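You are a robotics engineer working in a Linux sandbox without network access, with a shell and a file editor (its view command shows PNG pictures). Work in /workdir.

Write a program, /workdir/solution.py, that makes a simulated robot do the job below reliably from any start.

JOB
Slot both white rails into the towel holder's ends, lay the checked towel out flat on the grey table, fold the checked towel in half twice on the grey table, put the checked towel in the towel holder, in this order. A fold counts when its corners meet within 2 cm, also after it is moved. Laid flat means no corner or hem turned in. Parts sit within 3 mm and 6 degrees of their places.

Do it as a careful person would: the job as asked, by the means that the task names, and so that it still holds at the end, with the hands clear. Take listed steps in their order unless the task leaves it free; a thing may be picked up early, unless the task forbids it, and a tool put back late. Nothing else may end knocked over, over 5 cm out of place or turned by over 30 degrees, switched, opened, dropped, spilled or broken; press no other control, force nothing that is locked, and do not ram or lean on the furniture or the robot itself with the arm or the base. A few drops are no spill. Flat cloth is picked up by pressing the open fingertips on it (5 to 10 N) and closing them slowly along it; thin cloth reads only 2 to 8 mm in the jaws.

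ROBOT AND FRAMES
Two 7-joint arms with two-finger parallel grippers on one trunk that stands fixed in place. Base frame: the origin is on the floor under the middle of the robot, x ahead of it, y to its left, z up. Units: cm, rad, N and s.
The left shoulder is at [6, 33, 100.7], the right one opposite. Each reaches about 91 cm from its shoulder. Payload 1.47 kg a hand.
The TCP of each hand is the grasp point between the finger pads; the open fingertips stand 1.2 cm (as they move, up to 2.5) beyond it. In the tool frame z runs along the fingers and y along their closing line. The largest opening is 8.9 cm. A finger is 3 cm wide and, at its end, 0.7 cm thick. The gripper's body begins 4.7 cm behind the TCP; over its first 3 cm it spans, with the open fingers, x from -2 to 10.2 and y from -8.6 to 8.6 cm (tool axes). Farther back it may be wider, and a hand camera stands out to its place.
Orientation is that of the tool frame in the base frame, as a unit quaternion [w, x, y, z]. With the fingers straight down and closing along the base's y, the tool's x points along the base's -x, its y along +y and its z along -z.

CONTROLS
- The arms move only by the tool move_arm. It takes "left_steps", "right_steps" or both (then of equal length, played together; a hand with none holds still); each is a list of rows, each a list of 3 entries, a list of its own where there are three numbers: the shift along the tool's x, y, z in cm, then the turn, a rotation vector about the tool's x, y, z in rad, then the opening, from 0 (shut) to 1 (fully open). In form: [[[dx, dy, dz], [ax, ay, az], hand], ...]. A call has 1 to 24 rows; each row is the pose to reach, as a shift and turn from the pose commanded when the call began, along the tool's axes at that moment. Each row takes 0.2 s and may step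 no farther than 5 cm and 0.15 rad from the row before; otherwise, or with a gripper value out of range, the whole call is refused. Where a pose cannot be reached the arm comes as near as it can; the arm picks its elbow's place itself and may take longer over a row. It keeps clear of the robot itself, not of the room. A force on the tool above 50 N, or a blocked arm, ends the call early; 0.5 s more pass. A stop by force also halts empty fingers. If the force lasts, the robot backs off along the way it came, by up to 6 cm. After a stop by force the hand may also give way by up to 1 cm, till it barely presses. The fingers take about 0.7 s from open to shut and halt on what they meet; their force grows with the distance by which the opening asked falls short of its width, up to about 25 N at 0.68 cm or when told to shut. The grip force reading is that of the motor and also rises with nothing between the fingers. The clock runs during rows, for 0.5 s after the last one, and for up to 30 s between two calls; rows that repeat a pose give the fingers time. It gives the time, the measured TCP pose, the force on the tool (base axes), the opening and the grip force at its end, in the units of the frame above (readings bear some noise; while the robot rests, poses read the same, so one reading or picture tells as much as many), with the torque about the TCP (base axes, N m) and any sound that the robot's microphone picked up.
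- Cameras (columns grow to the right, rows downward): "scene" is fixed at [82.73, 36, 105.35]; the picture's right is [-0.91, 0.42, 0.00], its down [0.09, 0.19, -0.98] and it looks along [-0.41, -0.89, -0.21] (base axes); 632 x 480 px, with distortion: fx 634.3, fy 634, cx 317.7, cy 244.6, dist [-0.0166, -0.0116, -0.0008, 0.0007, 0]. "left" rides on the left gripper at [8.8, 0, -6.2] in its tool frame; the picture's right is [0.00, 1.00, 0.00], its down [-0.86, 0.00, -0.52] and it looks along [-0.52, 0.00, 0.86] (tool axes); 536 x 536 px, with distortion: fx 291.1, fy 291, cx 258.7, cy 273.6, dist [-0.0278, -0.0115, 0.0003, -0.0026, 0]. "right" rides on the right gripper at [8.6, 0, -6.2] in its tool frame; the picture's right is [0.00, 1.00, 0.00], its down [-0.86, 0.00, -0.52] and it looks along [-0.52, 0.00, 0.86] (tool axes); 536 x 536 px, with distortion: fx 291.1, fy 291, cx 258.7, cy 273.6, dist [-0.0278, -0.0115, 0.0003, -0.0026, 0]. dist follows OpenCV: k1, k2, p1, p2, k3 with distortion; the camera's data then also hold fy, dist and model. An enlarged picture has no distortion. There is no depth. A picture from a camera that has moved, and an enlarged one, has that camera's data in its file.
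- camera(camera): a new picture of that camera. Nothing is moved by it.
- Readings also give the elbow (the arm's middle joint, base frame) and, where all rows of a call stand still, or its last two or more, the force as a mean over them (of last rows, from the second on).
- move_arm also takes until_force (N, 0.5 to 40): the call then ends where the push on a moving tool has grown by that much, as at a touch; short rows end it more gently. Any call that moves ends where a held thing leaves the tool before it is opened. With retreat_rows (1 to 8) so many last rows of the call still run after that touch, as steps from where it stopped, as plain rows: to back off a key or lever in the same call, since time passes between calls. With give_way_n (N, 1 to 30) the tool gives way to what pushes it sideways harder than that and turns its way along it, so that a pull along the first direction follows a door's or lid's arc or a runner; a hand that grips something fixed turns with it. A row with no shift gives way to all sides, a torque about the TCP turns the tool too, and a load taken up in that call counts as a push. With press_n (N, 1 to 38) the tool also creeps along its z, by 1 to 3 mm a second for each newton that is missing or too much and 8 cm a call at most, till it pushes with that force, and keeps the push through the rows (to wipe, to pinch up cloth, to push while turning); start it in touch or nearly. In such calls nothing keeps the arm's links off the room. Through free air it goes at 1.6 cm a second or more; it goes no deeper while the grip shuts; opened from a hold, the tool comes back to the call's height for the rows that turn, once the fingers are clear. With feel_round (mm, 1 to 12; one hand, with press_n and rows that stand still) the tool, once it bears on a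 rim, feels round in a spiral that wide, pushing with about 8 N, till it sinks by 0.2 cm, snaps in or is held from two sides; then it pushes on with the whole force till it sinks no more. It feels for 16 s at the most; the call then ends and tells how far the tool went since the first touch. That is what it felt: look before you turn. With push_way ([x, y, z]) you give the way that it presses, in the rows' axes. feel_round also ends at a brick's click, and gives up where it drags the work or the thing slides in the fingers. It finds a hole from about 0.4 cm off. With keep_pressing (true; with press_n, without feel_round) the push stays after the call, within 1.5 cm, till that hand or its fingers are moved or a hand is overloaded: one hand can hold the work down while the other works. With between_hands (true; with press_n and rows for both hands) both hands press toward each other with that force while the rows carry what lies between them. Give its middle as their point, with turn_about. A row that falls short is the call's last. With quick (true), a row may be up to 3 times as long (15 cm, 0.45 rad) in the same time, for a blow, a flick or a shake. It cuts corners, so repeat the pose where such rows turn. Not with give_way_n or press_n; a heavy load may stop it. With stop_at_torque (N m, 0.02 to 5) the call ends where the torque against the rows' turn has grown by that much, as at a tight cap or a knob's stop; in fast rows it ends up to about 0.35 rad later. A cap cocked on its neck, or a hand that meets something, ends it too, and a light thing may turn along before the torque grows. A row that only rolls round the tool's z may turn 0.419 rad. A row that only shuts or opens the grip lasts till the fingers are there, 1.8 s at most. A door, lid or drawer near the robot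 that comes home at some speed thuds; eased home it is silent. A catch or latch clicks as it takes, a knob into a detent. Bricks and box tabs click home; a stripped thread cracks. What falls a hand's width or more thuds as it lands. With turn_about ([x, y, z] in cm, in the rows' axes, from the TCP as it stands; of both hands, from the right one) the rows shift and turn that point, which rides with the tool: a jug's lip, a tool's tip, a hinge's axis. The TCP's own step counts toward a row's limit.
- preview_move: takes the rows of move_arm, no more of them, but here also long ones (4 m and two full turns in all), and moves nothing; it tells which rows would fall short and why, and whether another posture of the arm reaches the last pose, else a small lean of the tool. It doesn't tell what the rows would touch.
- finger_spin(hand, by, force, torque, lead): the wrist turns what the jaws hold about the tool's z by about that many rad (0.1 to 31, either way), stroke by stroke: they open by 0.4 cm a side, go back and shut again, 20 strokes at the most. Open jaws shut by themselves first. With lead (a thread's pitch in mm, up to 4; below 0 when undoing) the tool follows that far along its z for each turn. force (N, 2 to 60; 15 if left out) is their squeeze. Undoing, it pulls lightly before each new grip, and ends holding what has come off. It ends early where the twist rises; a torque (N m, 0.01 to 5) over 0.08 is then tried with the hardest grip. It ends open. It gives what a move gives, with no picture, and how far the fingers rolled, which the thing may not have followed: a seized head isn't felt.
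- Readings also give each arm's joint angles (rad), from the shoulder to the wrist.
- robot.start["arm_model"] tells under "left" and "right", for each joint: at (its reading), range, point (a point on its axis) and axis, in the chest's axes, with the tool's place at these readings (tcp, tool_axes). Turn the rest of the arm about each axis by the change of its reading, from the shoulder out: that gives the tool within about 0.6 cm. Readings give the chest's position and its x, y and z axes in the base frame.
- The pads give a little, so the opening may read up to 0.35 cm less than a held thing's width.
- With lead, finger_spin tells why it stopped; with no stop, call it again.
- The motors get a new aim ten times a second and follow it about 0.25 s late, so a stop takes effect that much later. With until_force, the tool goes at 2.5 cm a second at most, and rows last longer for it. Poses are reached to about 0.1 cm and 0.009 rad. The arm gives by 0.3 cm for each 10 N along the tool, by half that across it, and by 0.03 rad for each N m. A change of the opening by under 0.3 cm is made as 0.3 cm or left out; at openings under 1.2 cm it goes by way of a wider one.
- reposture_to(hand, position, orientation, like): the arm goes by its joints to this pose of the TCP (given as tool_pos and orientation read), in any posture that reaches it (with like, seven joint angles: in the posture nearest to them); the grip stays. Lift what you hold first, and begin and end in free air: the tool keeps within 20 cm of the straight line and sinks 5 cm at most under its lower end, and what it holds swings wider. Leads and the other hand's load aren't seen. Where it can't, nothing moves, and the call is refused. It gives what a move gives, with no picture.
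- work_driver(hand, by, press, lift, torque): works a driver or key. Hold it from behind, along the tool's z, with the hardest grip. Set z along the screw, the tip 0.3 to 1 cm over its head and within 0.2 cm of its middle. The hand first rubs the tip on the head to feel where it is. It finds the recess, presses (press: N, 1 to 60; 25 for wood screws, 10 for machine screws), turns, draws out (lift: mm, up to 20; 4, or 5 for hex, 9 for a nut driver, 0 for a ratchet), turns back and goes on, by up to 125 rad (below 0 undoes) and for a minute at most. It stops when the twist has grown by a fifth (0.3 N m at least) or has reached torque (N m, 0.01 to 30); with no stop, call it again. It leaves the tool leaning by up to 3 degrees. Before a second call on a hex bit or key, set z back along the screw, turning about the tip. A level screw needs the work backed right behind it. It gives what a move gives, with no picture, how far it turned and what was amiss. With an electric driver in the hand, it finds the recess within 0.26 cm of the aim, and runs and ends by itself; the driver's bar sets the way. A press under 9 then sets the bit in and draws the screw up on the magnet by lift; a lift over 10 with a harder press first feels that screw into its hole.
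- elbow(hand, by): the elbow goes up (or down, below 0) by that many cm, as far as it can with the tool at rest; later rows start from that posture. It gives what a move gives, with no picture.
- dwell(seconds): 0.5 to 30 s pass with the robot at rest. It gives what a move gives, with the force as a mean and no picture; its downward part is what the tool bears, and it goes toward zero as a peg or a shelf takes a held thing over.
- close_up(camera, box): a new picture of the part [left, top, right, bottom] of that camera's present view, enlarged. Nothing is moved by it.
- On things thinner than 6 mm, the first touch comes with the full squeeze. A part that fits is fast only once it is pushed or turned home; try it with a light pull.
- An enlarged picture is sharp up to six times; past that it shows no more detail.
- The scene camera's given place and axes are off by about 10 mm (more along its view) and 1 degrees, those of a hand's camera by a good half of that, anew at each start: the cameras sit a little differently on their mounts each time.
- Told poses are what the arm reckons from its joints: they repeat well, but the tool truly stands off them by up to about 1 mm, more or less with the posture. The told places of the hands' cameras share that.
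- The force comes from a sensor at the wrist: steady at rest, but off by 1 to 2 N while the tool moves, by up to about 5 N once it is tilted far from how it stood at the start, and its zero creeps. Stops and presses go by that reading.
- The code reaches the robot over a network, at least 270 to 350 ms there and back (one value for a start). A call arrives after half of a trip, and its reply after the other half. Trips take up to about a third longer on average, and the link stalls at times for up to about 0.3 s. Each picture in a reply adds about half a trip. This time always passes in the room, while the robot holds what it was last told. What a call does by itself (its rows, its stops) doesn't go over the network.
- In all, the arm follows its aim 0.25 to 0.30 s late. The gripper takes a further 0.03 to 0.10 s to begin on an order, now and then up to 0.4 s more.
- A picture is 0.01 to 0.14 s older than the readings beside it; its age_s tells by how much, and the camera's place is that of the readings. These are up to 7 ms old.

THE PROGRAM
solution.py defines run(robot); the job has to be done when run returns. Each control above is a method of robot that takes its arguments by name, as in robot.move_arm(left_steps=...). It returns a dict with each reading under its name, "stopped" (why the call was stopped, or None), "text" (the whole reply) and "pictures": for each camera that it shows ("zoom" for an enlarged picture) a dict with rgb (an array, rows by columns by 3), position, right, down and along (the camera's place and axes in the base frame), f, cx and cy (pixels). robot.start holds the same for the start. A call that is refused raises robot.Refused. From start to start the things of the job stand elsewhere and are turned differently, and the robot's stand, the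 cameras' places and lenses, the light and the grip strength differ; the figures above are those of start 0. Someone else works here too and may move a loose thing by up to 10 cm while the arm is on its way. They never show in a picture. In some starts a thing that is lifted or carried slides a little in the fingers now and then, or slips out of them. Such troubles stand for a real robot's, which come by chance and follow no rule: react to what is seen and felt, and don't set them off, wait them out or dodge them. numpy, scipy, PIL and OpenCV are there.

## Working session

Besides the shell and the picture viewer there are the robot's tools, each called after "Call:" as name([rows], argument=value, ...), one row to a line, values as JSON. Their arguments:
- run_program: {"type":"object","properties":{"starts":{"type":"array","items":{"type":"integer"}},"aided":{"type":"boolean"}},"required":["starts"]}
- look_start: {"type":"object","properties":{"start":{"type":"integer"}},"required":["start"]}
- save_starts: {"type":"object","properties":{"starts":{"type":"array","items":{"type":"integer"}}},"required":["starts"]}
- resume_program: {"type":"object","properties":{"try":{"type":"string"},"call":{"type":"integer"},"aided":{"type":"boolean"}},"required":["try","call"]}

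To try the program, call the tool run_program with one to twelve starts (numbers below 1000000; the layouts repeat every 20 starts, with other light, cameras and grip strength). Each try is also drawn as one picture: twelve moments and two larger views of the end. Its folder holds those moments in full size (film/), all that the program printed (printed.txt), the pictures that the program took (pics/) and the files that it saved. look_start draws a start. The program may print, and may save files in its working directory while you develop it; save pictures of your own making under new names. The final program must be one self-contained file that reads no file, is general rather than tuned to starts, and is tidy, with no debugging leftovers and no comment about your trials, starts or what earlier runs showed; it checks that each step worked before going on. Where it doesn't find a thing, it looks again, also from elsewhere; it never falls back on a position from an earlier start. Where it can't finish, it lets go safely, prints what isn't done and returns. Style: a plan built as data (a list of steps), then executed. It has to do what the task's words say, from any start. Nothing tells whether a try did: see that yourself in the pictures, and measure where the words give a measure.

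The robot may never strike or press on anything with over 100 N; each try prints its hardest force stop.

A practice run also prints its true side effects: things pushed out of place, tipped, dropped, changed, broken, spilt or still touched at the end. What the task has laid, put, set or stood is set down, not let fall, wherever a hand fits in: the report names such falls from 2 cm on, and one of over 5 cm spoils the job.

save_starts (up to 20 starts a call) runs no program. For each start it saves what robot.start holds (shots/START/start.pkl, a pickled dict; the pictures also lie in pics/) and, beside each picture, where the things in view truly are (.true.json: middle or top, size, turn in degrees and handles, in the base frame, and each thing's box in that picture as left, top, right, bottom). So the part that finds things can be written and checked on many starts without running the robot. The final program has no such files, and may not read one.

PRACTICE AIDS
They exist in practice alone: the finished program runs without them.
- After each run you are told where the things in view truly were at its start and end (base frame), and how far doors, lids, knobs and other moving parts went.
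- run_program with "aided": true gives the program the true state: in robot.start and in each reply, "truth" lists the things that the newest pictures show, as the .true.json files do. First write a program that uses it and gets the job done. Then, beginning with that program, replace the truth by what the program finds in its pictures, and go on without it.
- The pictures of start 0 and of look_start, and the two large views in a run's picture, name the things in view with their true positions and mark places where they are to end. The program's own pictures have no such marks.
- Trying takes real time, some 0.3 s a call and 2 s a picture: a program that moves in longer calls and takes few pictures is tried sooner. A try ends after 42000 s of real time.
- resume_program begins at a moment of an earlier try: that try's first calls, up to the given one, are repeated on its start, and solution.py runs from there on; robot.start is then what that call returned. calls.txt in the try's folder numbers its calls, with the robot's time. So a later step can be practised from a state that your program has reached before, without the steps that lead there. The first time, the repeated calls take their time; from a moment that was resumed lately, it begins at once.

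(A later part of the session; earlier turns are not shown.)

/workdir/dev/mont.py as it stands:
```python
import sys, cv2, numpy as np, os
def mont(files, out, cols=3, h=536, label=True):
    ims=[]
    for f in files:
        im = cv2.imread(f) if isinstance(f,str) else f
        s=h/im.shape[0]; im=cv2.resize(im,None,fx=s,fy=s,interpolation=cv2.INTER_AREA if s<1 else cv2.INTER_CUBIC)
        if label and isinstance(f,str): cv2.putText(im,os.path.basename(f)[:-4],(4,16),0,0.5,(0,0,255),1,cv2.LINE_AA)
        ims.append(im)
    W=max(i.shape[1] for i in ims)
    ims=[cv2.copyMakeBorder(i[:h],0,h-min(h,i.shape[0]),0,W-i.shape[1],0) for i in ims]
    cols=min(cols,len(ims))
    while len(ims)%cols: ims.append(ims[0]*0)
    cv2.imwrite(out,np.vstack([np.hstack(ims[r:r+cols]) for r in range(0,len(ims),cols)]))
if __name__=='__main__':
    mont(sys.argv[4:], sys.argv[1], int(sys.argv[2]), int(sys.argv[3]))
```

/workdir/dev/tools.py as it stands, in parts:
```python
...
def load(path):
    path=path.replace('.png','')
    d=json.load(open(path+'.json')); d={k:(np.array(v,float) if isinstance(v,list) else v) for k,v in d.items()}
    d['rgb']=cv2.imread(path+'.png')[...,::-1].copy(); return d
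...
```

```bash
cd /workdir; cat src/70_folds*
```

```text
# ---------------------------------------------------------------- folding the towel

CREASE_GAP, RIDGE_GAPS, RIDGE_STANDS = 4.8, (5.1, 5.7, 6.5), 3.1
HEM_INSET, CLOSED_INSET = 1.8, 1.0
RIDGE_LIFT = 4.0
TWO_LAYERS = (0.325, 1.0)
BRUSH, LOW_LEAN, RETREAT = 11.0, 0.75, 2.8


@dataclass
class Fold:
    """How a fold is made: the hands pinch the crease at both ends, lift it and lay it down toward the robot.

    turn is the hands' yaw against the way ahead, and landing tells what the place needs where the towel is laid.
    lean is how far the hands lie back as the towel first touches: the less it bends there, the less its layers shift.
    A double towel is laid down in one quick stroke, which gives its layers no time to shift.
    """
    double: bool
    turn: float
    lean: float
    landing: Needs


FIRST_FOLD = Fold(False, PI / 2, 0.6, Needs(
    (0.5, 1.1),
    (("anything", 3.5, (12, 15, 17, 17)), ("low things", 2, (18, 0, 18, 17)), ("tall things", 2, (22, 20, 25, 17))),
    ((SHOULDER["left"], (10, 0), 40, 67), (SHOULDER["right"], (-10, 0), 34, 67), (SHOULDER["right"], (-19, 15), 28, 99),
     (SHOULDER["right"], (-11, -15), 34, 99),
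     (np.zeros(2), (-19, 15), 28, 99), (SHOULDER["left"], (23, 15), 40, 78), (SHOULDER["right"], (23, -15), 40, 78))))
SECOND_FOLD = Fold(True, 3 * PI / 2, 1.4, Needs(
    (-0.35, 0.1),
    (("anything", 5, (9, 15, 14, 12)), ("low things", 2, (20, 0, 13, 13)), ("tall things", 2, (22, 9, 13, 21))),
    ((SHOULDER["left"], (20, 10), 40, 77), (SHOULDER["right"], (20, -10), 40, 77), (SHOULDER["left"], (-8, 10), 50, 99),
     (SHOULDER["right"], (-8, -10), 45, 99), (np.zeros(2), (-8, 0), 46, 99))))

Outline = collections.namedtuple("Outline", "ground distance length width")
HALF = Outline(TABLE_Z + 0.4, 36, TOWEL_WIDTH, TOWEL_LENGTH / 2)
QUARTER = Outline(TABLE_Z + 0.8, 30, TOWEL_LENGTH / 2, TOWEL_WIDTH / 2)
STOWED = QUARTER._replace(ground=FLOOR_Z + 0.8)
CORNER_PLAY = 2.2


class Folder(TowelHands):
    """Folds the flat towel. packet is where it lies after a fold, facing along the crease to the left."""

    def __init__(self, arms, spreader):
        super().__init__(arms)
        self.spreader = spreader
        self.packet = self.crease = self.half = self.flap = None

    def find_crease(self, fold):
        """Finds the line that halves the towel's long sides; gives where the hands are to pinch it, along those sides."""
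        corners = self.spreader.cloth.quadrangle()[0]
        ends, sides = (corners[[0, 2]] + corners[[1, 3]]) / 2, corners[[0, 3]] - corners[[1, 2]]
        left, right = HEM_INSET, CLOSED_INSET if fold.double else HEM_INSET
        ahead = self.packet.angle - PI if fold.double else self.spreader.lane.angle
        self.crease = Spot(ends.mean(0), nearest_turn(angle_of(ends[1] - ends[0]) - PI / 2, ahead)).moved(0, (right - left) / 2)
        self.half = (np.linalg.norm(ends[1] - ends[0]) - left - right) / 2
        self.flap = np.linalg.norm(sides, axis=1).mean() / 2
        self.turns = dict.fromkeys(HANDS, fold.turn + nearest_turn(angle_of(sides.sum(0)) - self.crease.angle, 0))
        log("crease", self.crease.centre, math.degrees(self.crease.angle), "skew", 1000 * (self.turns["left"] - fold.turn))
        self.arms.go(self.pair(self.crease, self.half + 4, 21, gap=CREASE_GAP))
        return {hand: (self.crease.at(0, SIDE[hand] * self.half), self.crease.angle + self.turns[hand]) for hand in HANDS}

    def pinch_single(self):
        self.pinch(self.find_crease(FIRST_FOLD), CREASE_GAP)
        truth('scene')

    def pinch_ridge(self, hand, place):
        """Pinches a ridge in both layers, and lifts it a little to feel that the lower one comes along.

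        The fingers press only till the ridge stands, since they would pin the lower layer down.
        """
        places = {hand: place}
        for gap in RIDGE_GAPS:
            self.touch_down(places, gap)
            self.work_jaws(places, [gap, *np.linspace(gap, RIDGE_STANDS, 5)], press_n=PRESS)
            log(shot(hand, 'p1'))
            self.work_jaws(places, [RIDGE_STANDS] * 3 + [2.2, 0.0], rise=0.8)
            log("pinch", [(hand, self.arms.fingertips(hand), self.arms.width(hand), self.arms.force(hand)[2])])
            self.arms.go(self.over(places, TABLE_Z + 2.2, 0.0), step=1, rest=1)
            log("lifted", self.arms.width(hand))
            log(shot(hand, 'lifted'))
            if not excess(self.arms.width(hand), *TWO_LAYERS):
                self.arms.holding.add(hand)
                return
            self.flatten_ridge(places)
        raise Missed("the jaws do not catch the lower layer")

    def flatten_ridge(self, places):
        self.arms.go(self.over(places, TABLE_Z + 0.4, 0.0), step=1.4)
        self.unpinch(places, CREASE_GAP, HOVER_Z)

    def pinch_double(self):
        """Raises a ridge from the edge where the layers are joined, and then pinches it at the hems."""
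        places = self.find_crease(SECOND_FOLD)
        self.pinch_ridge("right", places["right"])
        span = 2 * self.half - 3
        lifted = self.crease.at(0, span - math.sqrt(span**2 - RIDGE_LIFT**2) - self.half)
        self.move(self.over({"right": (lifted, places["right"][1])}, TABLE_Z + 0.3 + RIDGE_LIFT, 0.0), step=1.4)
        try:
            self.pinch_ridge("left", places["left"])
        except Missed:
            self.flatten_ridge({"right": places["right"]})
            raise
        truth('scene')

    def fold_path(self, fold, landing, lean):
        """The legs that carry the hanging towel to a landing, brush it down there, jerk it straight and leave it.

        The jerk takes up the slack that friction would leave in the outer layers. Each stage of the last three
        is a way ahead of where the crease is to lie, a height and a lean.
        """
        crease, drop, low = self.crease, self.flap - 1.2, min(lean, LOW_LEAN)
        end = landing.moved(-drop / 2)
        start = end.moved(drop + BRUSH + 3)
        carry = [self.pair(Spot(crease.centre + share * (start.centre - crease.centre), crease.angle + share * (start.angle - crease.angle)),
                           self.half, drop + 4) for share in np.linspace(0, 1, 5)] + [self.pair(start, self.half, drop + 4, lean)]
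        jerk = [(3.5, 2, low), (1.5, 1.2, low), (0.5, 1, low), (0, 0.8, low)]
        if fold.double:
            brush = [(drop + BRUSH + 2, drop + 1.2, lean)]
            jerk[:0] = [(drop + 2, drop - 5, lean), (9.5, 4, (lean + low) / 2), (7.5, 1.5, low), (7.5, 1.5, low),
                        (10, 2.3, low), (13, 3, low), (13, 3, low)]
        else:
            brush = [(drop + BRUSH + 2, drop - 0.2, lean), (drop + 2, drop - 3.5, lean), (9, 3.5, (lean + low) / 2),
                     (7.5, 1.5, low), (13, 3, low)]
        leave = [(-RETREAT * math.sin(low), 0.35 + RETREAT * math.cos(low), low), (4, 19, low)]
        return carry, *([self.pair(end.moved(ahead), self.half, height, leant, gap) for ahead, height, leant in part]
                        for part, gap in ((brush, 0.0), (jerk, 0.0), (leave, 1.5)))

    def choose_landing(self, fold):
        """The best place for the folded towel that the arms can follow it to, and the lean that they manage there."""
        landings = list(self.spreader.table.spots(*fold.landing))
        for k, less in sorted(itertools.product(range(len(landings)), range(4)), key=lambda way: way[0] + 5 * way[1]):
            way = landings[k], fold.lean * (1 - 0.15 * less)
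            if self.arms.can_go(*itertools.chain(*self.fold_path(fold, *way))):
                return way
        return landings[0], 0.3

    def fold(self, fold):
        """Lifts the pinched crease and lays the towel down."""
        landing, lean = self.choose_landing(fold)
        log("landing", landing.centre, math.degrees(landing.angle), lean)
        carry, brush, jerk, leave = self.fold_path(fold, landing, lean)
        self.move(carry[0], step=2.5)
        truth('scene')
        if fold.double and min(self.arms.width(hand) for hand in HANDS) < TWO_LAYERS[0]:
            raise Slipped("the lower layer has left the jaws")
        self.move(*carry[1:], step=2, rest=3)
        self.move(*brush, step=2)
        log("hover", [self.arms.readings[hand + "_joint angles"] for hand in HANDS])
        truth('scene')
        self.arms.dash(jerk)
        log("laid", [self.arms.readings[hand + "_joint angles"] for hand in HANDS])
        truth('scene')
        self.spreader.where, self.packet = landing.centre, Spot(landing.centre, landing.angle + PI / 2)
        self.arms.holding.clear()
        self.arms.go({hand: self.arms.shifted(hand, 0, 1.5) for hand in HANDS})
        with contextlib.suppress(Trouble):
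            self.arms.go(leave[0], step=1)
            self.arms.go(leave[1])
        log("left", [self.arms.readings[hand + "_joint angles"] for hand in HANDS])
        with contextlib.suppress(Trouble):
            self.arms.park()

    def locate(self, outline):
        """Finds where the folded towel lies now."""
        corners = self.spreader.observe(outline.distance, outline.ground).quadrangle()[0]
        self.packet = Spot(corners.mean(0), nearest_turn(angle_of((corners[[0, 3]] - corners[[1, 2]]).sum(0)), self.packet.angle))
        self.spreader.hems = heading(self.packet.angle + (0 if outline is HALF else PI / 2))
        dump("packet", self.packet)

    def check(self, outline):
        """Sees that the folded towel has no more than the outline that it has when its corners meet."""
        self.locate(outline)
        cloth = self.spreader.cloth
        corners, stray = cloth.quadrangle()
        sides, (length, width) = side_lengths(corners), cloth.chart.box_round(cloth.mask)[2:]
        log("folded", sides, stray, (length, width), corners.ravel())
        truth()
        if max(stray, length - outline.length, width - outline.width, abs(sides[1] - sides[3])) > CORNER_PLAY:
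            raise Trouble("the towel's corners do not meet")
        if outline is not STOWED and self.spreader.table.room(corners, "low things").min() < 0:
            raise Trouble("the folded towel does not lie on the bare table")
```

```bash
cd /workdir; R=runs/094_start; python3 dev/mont.py tmp/m.png 6 320 ${R}312/pics/270_zoom.png ${R}312/pics/272_zoom.png ${R}315/pics/281_zoom.png ${R}315/pics/283_zoom.png ${R}319/pics/271_zoom.png ${R}319/pics/273_zoom.png ${R}319/pics/282_zoom.png ${R}319/pics/284_zoom.png ${R}321/pics/611_zoom.png ${R}321/pics/613_zoom.png ${R}323/pics/319_zoom.png ${R}323/pics/321_zoom.png ${R}314/pics/309_zoom.png ${R}314/pics/311_zoom.png ${R}316/pics/262_zoom.png ${R}316/pics/265_zoom.png ${R}317/pics/276_zoom.png ${R}317/pics/278_zoom.png
```

```text
(no output)
```

View /workdir/tmp/m.png

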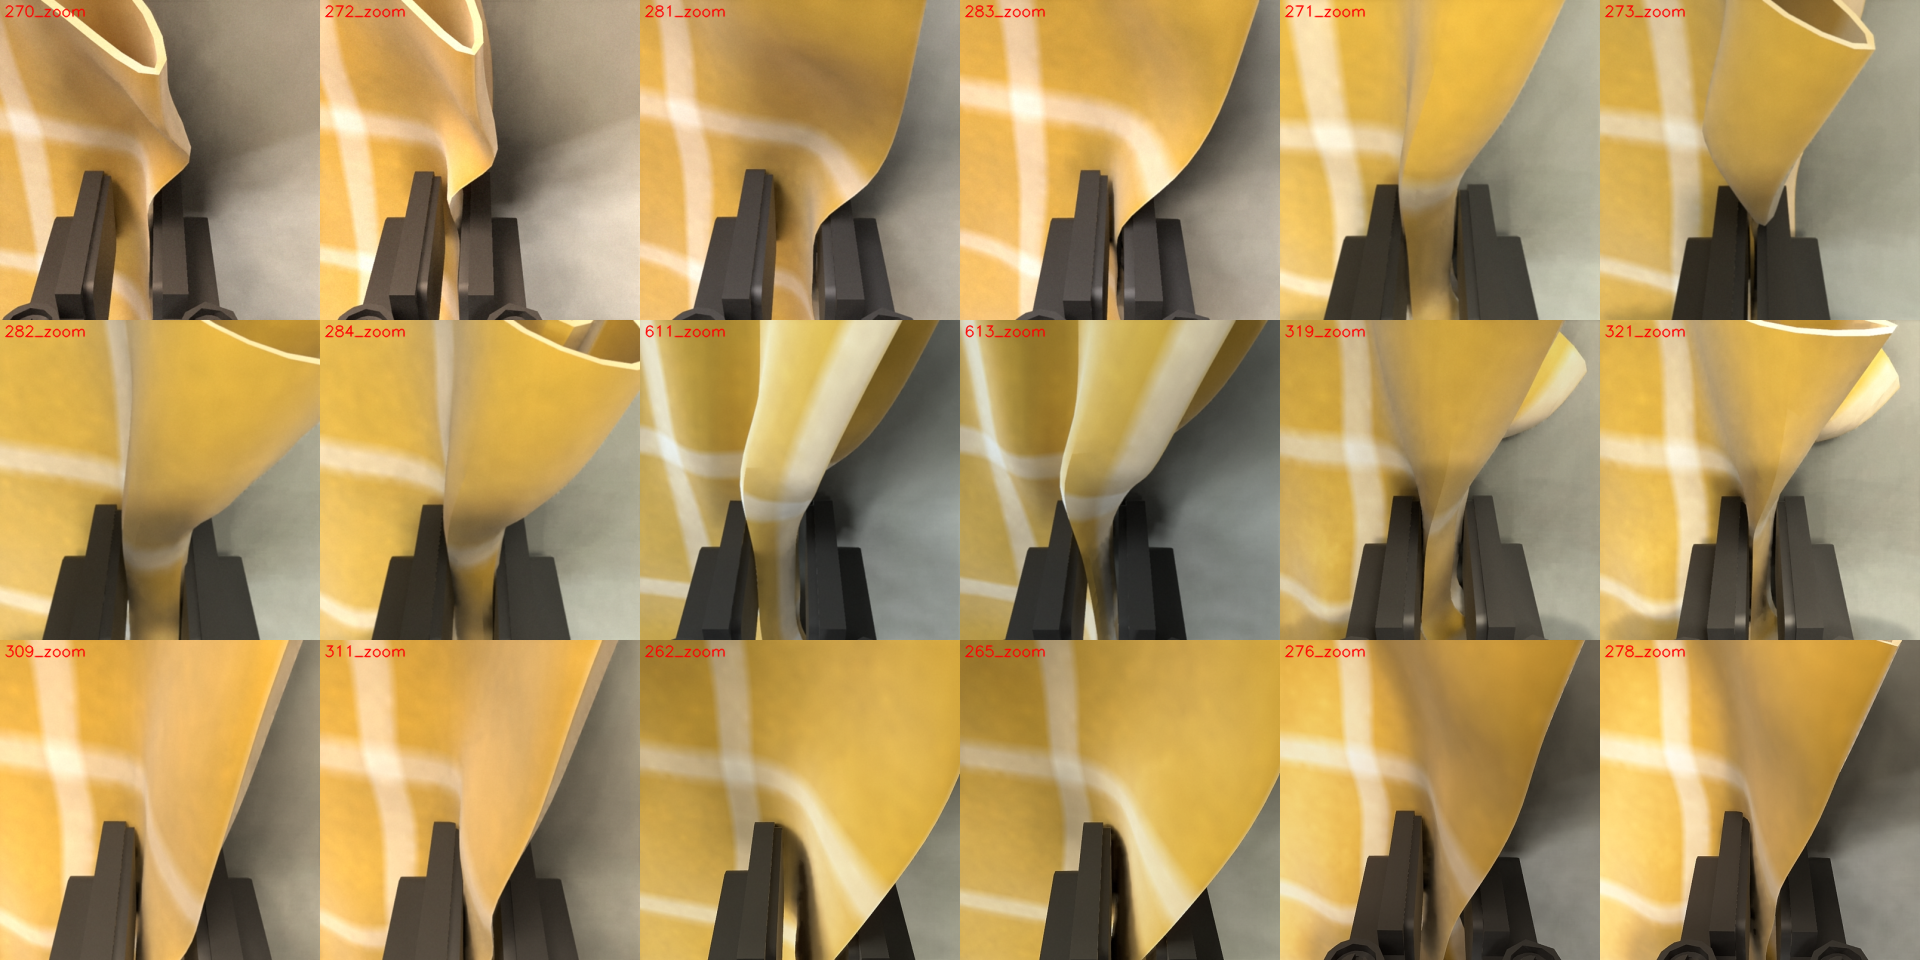

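```bash
cd /workdir; echo; python3 - <<'E'
import json,glob,pickle
for s in range(20):
    fs=glob.glob(f'shots/{s}/pics/*.true.json')
    d={}
    for f in fs:
        for t in json.load(open(f)) if isinstance(json.load(open(f)),list) else json.load(open(f))['things']:
            d[t['name']]=t
    if s==0: print(json.dumps(d)[:2500])
    print(s,[(k,[round(x) for x in v.get('middle',v.get('top',[0]))],v.get('size'),v.get('turn')) for k,v in d.items() if 'table' in k or 'holder' in k or 'tub' in k])
E
```

```text
{"towel holder": {"name": "towel holder", "centre": [51.0, -52.3, 76.5], "size": [23.0, 34.0, 5.0], "yaw": -93.0, "tilt": 0, "foot_top_z": [74.0, 79.0], "box": [-56, 74, 49, 345]}, "white rail": {"name": "white rail", "centre": [50.8, -55.9, 76.9], "size": [21.2, 1.4, 4.2], "yaw": -3.0, "tilt": 0, "foot_top_z": [74.8, 79.0]}, "checked towel": {"name": "checked towel", "centre": [56.0, -15.2, 76.3], "corners": [[52.2, -7.1, 74.5], [45.1, -21.4, 74.3], [66.9, -18.4, 78.8], [69.2, -6.7, 74.1]], "top_z": 80.1, "own_corners": [[46.2, -16.8, 74.1], [52.9, -24.6, 74.9], [69.2, -6.7, 74.1], [50.2, -18.6, 78.7]], "lies_open": 0.18, "box": [121, 168, 260, 339]}, "grey table": {"name": "grey table", "top": [68.5, -28.0, 74.0], "size": [139.0, 78.0], "yaw": 90.0}, "laundry tub": {"name": "laundry tub", "centre": [60.1, 22.3, 78.2], "size": [20.0, 32.0, 8.5], "yaw": -87.0, "tilt": 0, "foot_top_z": [74.0, 82.5], "box": [381, 162, 565, 399]}}
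0 [('towel holder', [0], [23.0, 34.0, 5.0], None), ('grey table', [68, -28, 74], [139.0, 78.0], None), ('laundry tub', [0], [20.0, 32.0, 8.5], None)]
1 [('towel holder', [42, -55, 75], [21.0, 29.0], None), ('grey table', [58, -33, 74], [139.0, 78.0], None), ('laundry tub', [0], [20.0, 32.0, 8.5], None)]
2 [('towel holder', [44, -50, 75], [21.0, 29.0], None), ('grey table', [64, -28, 74], [139.0, 78.0], None), ('laundry tub', [0], [20.0, 32.0, 8.5], None)]
3 [('towel holder', [50, -48, 75], [21.0, 29.0], None), ('grey table', [58, -23, 74], [139.0, 78.0], None), ('laundry tub', [0], [20.0, 32.0, 8.5], None)]
4 [('towel holder', [43, -47, 75], [21.0, 29.0], None), ('grey table', [58, -18, 74], [139.0, 78.0], None)]
5 [('towel holder', [48, -42, 75], [21.0, 29.0], None), ('grey table', [68, -23, 74], [139.0, 78.0], None)]
6 [('towel holder', [48, -46, 75], [21.0, 29.0], None), ('grey table', [58, -23, 74], [139.0, 78.0], None)]
7 [('towel holder', [59, -48, 75], [21.0, 29.0], None), ('grey table', [74, -23, 74], [139.0, 78.0], None)]
8 [('towel holder', [55, -30, 75], [21.0, 29.0], None), ('grey table', [74, -13, 74], [139.0, 78.0], None)]
9 [('towel holder', [42, -49, 75], [21.0, 29.0], None), ('grey table', [58, -23, 74], [139.0, 78.0], None), ('laundry tub', [0], [20.0, 32.0, 8.5], None)]
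10 [('towel holder', [57, -55, 75], [21.0, 29.0], None), ('grey table', [64, -33, 74], [139.0, 78.0], None)]
11 [('towel holder', [55, -58, 75], [21.0, 29.0], None), ('grey table', [68, -33, 74], [139.0, 78.0], None)]
12 [('towel holder', [48, -33, 75], [21.0, 29.0], None), ('grey table', [68, -13, 74], [139.0, 78.0], None)]
13 [('towel holder', [0], [23.0, 34.0, 5.0], None), ('grey table', [58, -38, 74], [139.0, 78.0], None), ('laundry tub', [0], [20.0, 32.0, 8.5], None)]
14 [('towel holder', [49, -39, 75], [21.0, 29.0], None), ('grey table', [64, -18, 74], [139.0, 78.0], None)]
15 [('towel holder', [56, -52, 75], [21.0, 29.0], None), ('grey table', [64, -23, 74], [139.0, 78.0], None), ('laundry tub', [0], [20.0, 32.0, 8.5], None)]
16 [('towel holder', [45, -53, 75], [21.0, 29.0], None), ('grey table', [58, -28, 74], [139.0, 78.0], None)]
17 [('towel holder', [52, -41, 75], [21.0, 29.0], None), ('grey table', [58, -18, 74], [139.0, 78.0], None), ('laundry tub', [0], [20.0, 32.0, 8.5], None)]
18 [('towel holder', [51, -50, 75], [21.0, 29.0], None), ('grey table', [64, -23, 74], [139.0, 78.0], None)]
19 [('towel holder', [47, -40, 75], [21.0, 29.0], None), ('grey table', [64, -18, 74], [139.0, 78.0], None), ('laundry tub', [0], [20.0, 32.0, 8.5], None)]
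```

```bash
cd /workdir; cat dev/zs.py; for s in 321 323 316 312; do ls runs/094_start$s/pics/*_scene.png | sed 's#.*/##' | tr '\n' ' '; echo; done
```

```text
import cv2, numpy as np, sys, glob
def crop(f, w=85, h=65, k=3):
    im=cv2.imread(f); b,g,r=[im[...,j].astype(float) for j in range(3)]
    m=((g-b>38)&(r>g)&(r-g<50)&(g>0.68*r)).astype(np.uint8)
    m=cv2.morphologyEx(cv2.morphologyEx(m,cv2.MORPH_OPEN,np.ones((3,3),np.uint8)),cv2.MORPH_CLOSE,np.ones((9,9),np.uint8))
    n,l,s,c=cv2.connectedComponentsWithStats(m); x,y=c[1+np.argmax(s[1:,4])].astype(int) if n>1 else (316,240)
    x=np.clip(x,w,631-w); y=np.clip(y,h,479-h)
    o=cv2.resize(im[y-h:y+h,x-w:x+w],None,fx=k,fy=k,interpolation=cv2.INTER_CUBIC)
    cv2.putText(o,f.split('/')[-3][-3:]+' '+f.split('/')[-1][:3],(4,16),0,.55,(0,0,255),1,cv2.LINE_AA); return o
out=[]
for r in sys.argv[1:]:
    r,_,sel=r.partition(':')
    fs=[f for f in sorted(glob.glob(f'/workdir/runs/{r}/pics/*scene.png'),key=lambda f:int(f.split('/')[-1].split('_')[0])) if '/000_' not in f]
    if sel: fs=[fs[int(k)] for k in sel.split(',') if -len(fs)<=int(k)<len(fs)]
    out+=[crop(f,130,100,1.45) for f in fs]
while len(out)%4: out.append(out[0]*0)
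cv2.imwrite('/workdir/tmp/m.png',np.vstack([np.hstack(out[k:k+4]) for k in range(0,len(out),4)]))
000_scene.png 118_scene.png 122_scene.png 141_scene.png 164_scene.png 220_scene.png 243_scene.png 293_scene.png 315_scene.png 376_scene.png 380_scene.png 396_scene.png 417_scene.png 469_scene.png 501_scene.png 546_scene.png 549_scene.png 553_scene.png 555_scene.png 581_scene.png 584_scene.png 588_scene.png 590_scene.png 615_scene.png 617_scene.png 619_scene.png 
000_scene.png 157_scene.png 161_scene.png 190_scene.png 212_scene.png 248_scene.png 252_scene.png 256_scene.png 258_scene.png 288_scene.png 291_scene.png 295_scene.png 297_scene.png 323_scene.png 325_scene.png 327_scene.png 
000_scene.png 107_scene.png 111_scene.png 130_scene.png 154_scene.png 193_scene.png 196_scene.png 200_scene.png 202_scene.png 230_scene.png 233_scene.png 237_scene.png 239_scene.png 267_scene.png 269_scene.png 271_scene.png 
000_scene.png 107_scene.png 111_scene.png 141_scene.png 164_scene.png 202_scene.png 205_scene.png 209_scene.png 211_scene.png 239_scene.png 242_scene.png 246_scene.png 248_scene.png 274_scene.png 276_scene.png 278_scene.png 342_scene.png 346_scene.png 364_scene.png 398_scene.png 402_scene.png 418_scene.png 441_scene.png 493_scene.png 515_scene.png 550_scene.png 553_scene.png 557_scene.png 559_scene.png 585_scene.png 588_scene.png 592_scene.png 594_scene.png 619_scene.png 621_scene.png 623_scene.png 
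```

```bash
cd /workdir; cat > dev/zs2.py <<'E'
import cv2, numpy as np, sys, glob
def crop(f, w=85, h=65, k=3):
    im=cv2.imread(f); b,g,r=[im[...,j].astype(float) for j in range(3)]
    m=((g-b>38)&(r>g)&(r-g<50)&(g>0.68*r)).astype(np.uint8)
    m=cv2.morphologyEx(cv2.morphologyEx(m,cv2.MORPH_OPEN,np.ones((3,3),np.uint8)),cv2.MORPH_CLOSE,np.ones((9,9),np.uint8))
    n,l,s,c=cv2.connectedComponentsWithStats(m); x,y=c[1+np.argmax(s[1:,4])].astype(int) if n>1 else (316,240)
    x=np.clip(x,w,631-w); y=np.clip(y,h,479-h)
    o=cv2.resize(im[y-h:y+h,x-w:x+w],None,fx=k,fy=k,interpolation=cv2.INTER_CUBIC)
    cv2.putText(o,f.split('/')[-3][-3:]+' '+f.split('/')[-1][:3],(4,16),0,.55,(0,0,255),1,cv2.LINE_AA); return o
out=[]; n=int(sys.argv[1])
for r in sys.argv[2:]:
    r,_,sel=r.partition(':')
    out+=[crop(f'/workdir/runs/{r}/pics/{k}_scene.png',110,70,2.4) for k in sel.split(',')]
while len(out)%n: out.append(out[0]*0)
cv2.imwrite('/workdir/tmp/m.png',np.vstack([np.hstack(out[k:k+n]) for k in range(0,len(out),n)]))
E
python3 dev/zs2.py 3 094_start321:615,617,619 094_start323:323,325,327 094_start316:267,269,271 094_start312:274,276,278 094_start315:285,287,289
```

```text
(no output)
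```

View /workdir/tmp/m.png

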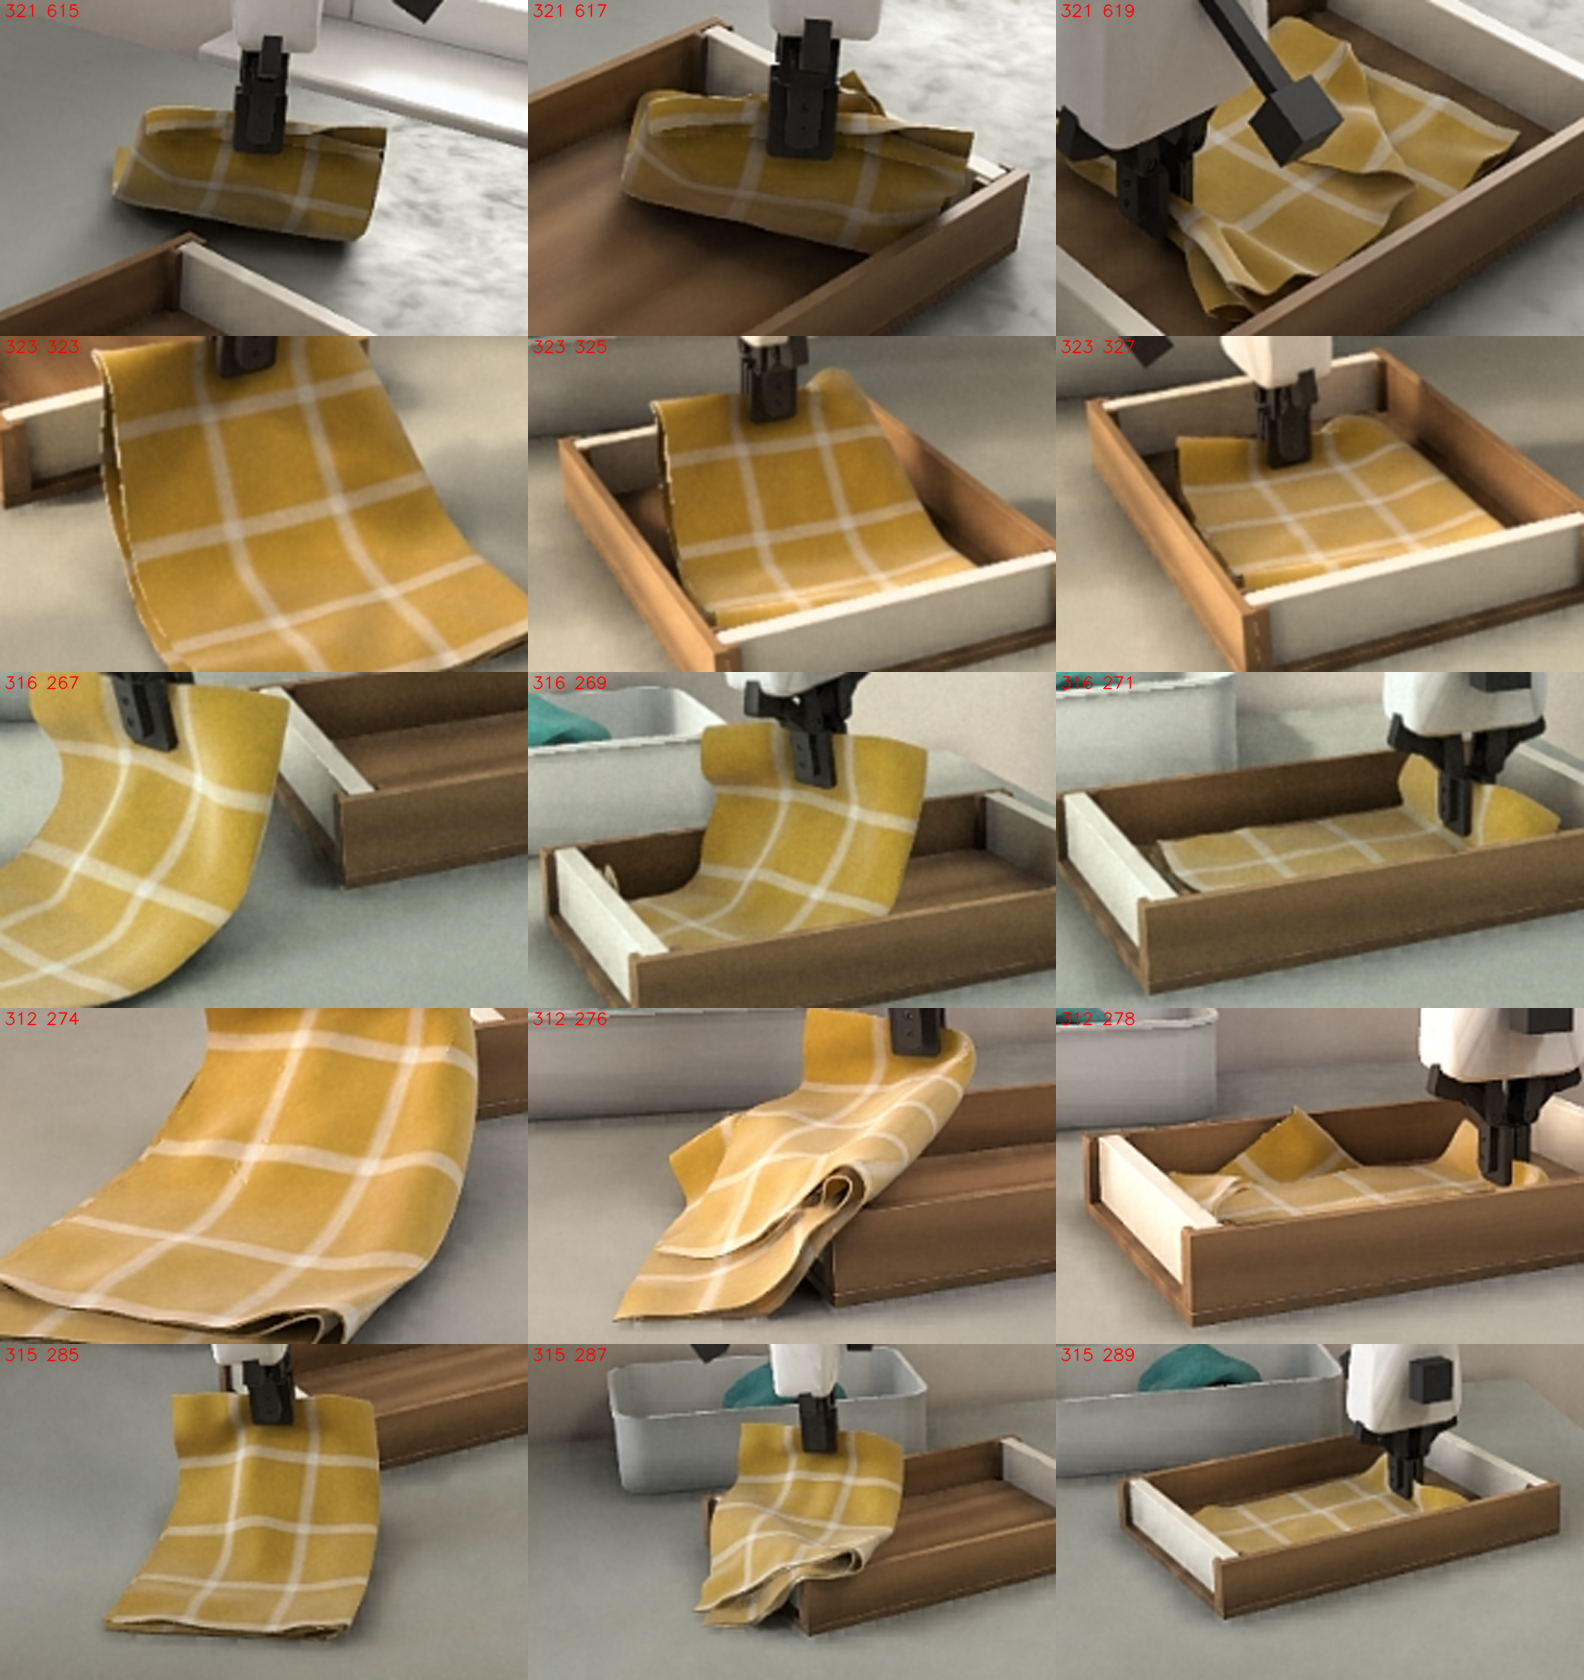

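```bash
cd /workdir; cat dev/kit.py dev/p1.py dev/u14.py; sed -n 265,275p runs/094_start312/calls.txt | cut -c1-300
```

```text
import os, sys, glob, json, pickle, importlib.util, types, time
sys.path.insert(0, '/workdir/dev')
import numpy as np, cv2
from tools import load
from mont import mont
from lay import things
S = types.ModuleType('S'); sys.modules['S'] = S
exec(compile(''.join(open(f).read() for f in sorted(glob.glob('/workdir/src/*.py'))), 'src', 'exec'), S.__dict__)
def sdir(s): return f'/workdir/runs/023_start{s}' if s < 9 else f'/workdir/runs/024_start{s}'
def views(d, mount=None, cam='right'):
    mount = np.zeros(6) if mount is None else mount
    return [S.View(load(f), mount) for f in sorted(glob.glob(d + f'/pics/*_{cam}.png')) if '/000_' not in f]
np.set_printoptions(precision=2, suppress=True, linewidth=170)
def _r(a): return round(float(a), 2) if isinstance(a, float) else [_r(b) for b in a] if isinstance(a, (list, tuple)) else a
S.log = lambda *a: print(*map(_r, a)); S.dump = lambda *a: None
def undump(f):
    def un(o):
        if isinstance(o, list): return [un(b) for b in o]
        if isinstance(o, dict) and '_class' in o:
            x = object.__new__(getattr(S, o.pop('_class'))); x.__dict__.update(o); return x
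        return o
    return un(pickle.load(open(f, 'rb')))
from kit import *
def rect(view, spot, z, l, w, cell=.05):
    a, b = np.meshgrid(np.arange(-l, l, cell), np.arange(w, -w, -cell))
    pts = spot.centre + a[..., None] * S.heading(spot.angle) + b[..., None] * S.left_of(S.heading(spot.angle))
    return view.colours(view.project(S.at_height(pts, z))).astype(np.uint8)
if __name__ == '__main__':
    d = '/workdir/runs/081_start250/'
    ims = []
    v, w = undump(d + 'dump_11_cloth.pkl'); c = S.Cloth(v, w, 0); q = c.quadrangle()[0]
    ims.append(rect(v, S.Spot(q.mean(0), S.angle_of(q[0] - q[1])), 74.15, 26, 19, .075))
    for k, z in ((15, 74.6), (17, 74.6), (19, 75.5)):
        v, w = undump(d + f'dump_{k}_cloth.pkl'); p = undump(d + f'dump_{k+1}_packet.pkl')
        ims.append(rect(v, p, z, 14, 10.2, .0404))
    ims = [cv2.resize(i, (694, 506)) for i in ims]
    cv2.imwrite('/workdir/tmp/m.png', np.vstack([np.hstack(ims[:2]), np.hstack(ims[2:])])[..., ::-1])
"""outline measures against the true corner spread"""
import glob,re,sys,numpy as np
R={'first':[],'second':[],'holder':[]}
for d in sorted(sum([glob.glob(f'/workdir/runs/{a}*') for a in sys.argv[1:]],[])):
    try: L=open(d+'/log.txt').read().splitlines()
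    except: continue
    step=''
    for i,l in enumerate(L):
        if l.startswith('STEP'): step=l
        if l.startswith('folded') and i+1<len(L) and 'pairs' in L[i+1]:
            v=[float(x) for x in re.findall(r'-?\d+\.\d*|inf',l)][:7]
            p=[float(x) for x in re.search(r'pairs \[([^\]]*)\]',L[i+1]).group(1).split()]
            k=next((k for k in R if k in step),None)
            n=[float(x.split()[1]) for x in L[i+1:i+4] if x.startswith('notch')]
            if k: R[k].append((max(p[:2]) if k=='first' else max(p),d[14:],'stray %.2f len %.2f wid %.2f taper %.2f ltaper %.2f'%(v[4],v[5],v[6],abs(v[1]-v[3]),abs(v[0]-v[2])),n))
for k in R:
    print(k)
    for r in sorted(R[k])[-(14 if k=='first' else 99):]: print(' ',*r)
265 713.5 s move_arm
266 718.8 s move_arm
267 723.2 s reposture_to
268 727.9 s move_arm
269 728.5 s camera
270 734.3 s move_arm
271 738.6 s move_arm
272 743.0 s move_arm
273 746.5 s move_arm
274 749.8 s move_arm
275 751.0 s move_arm
```

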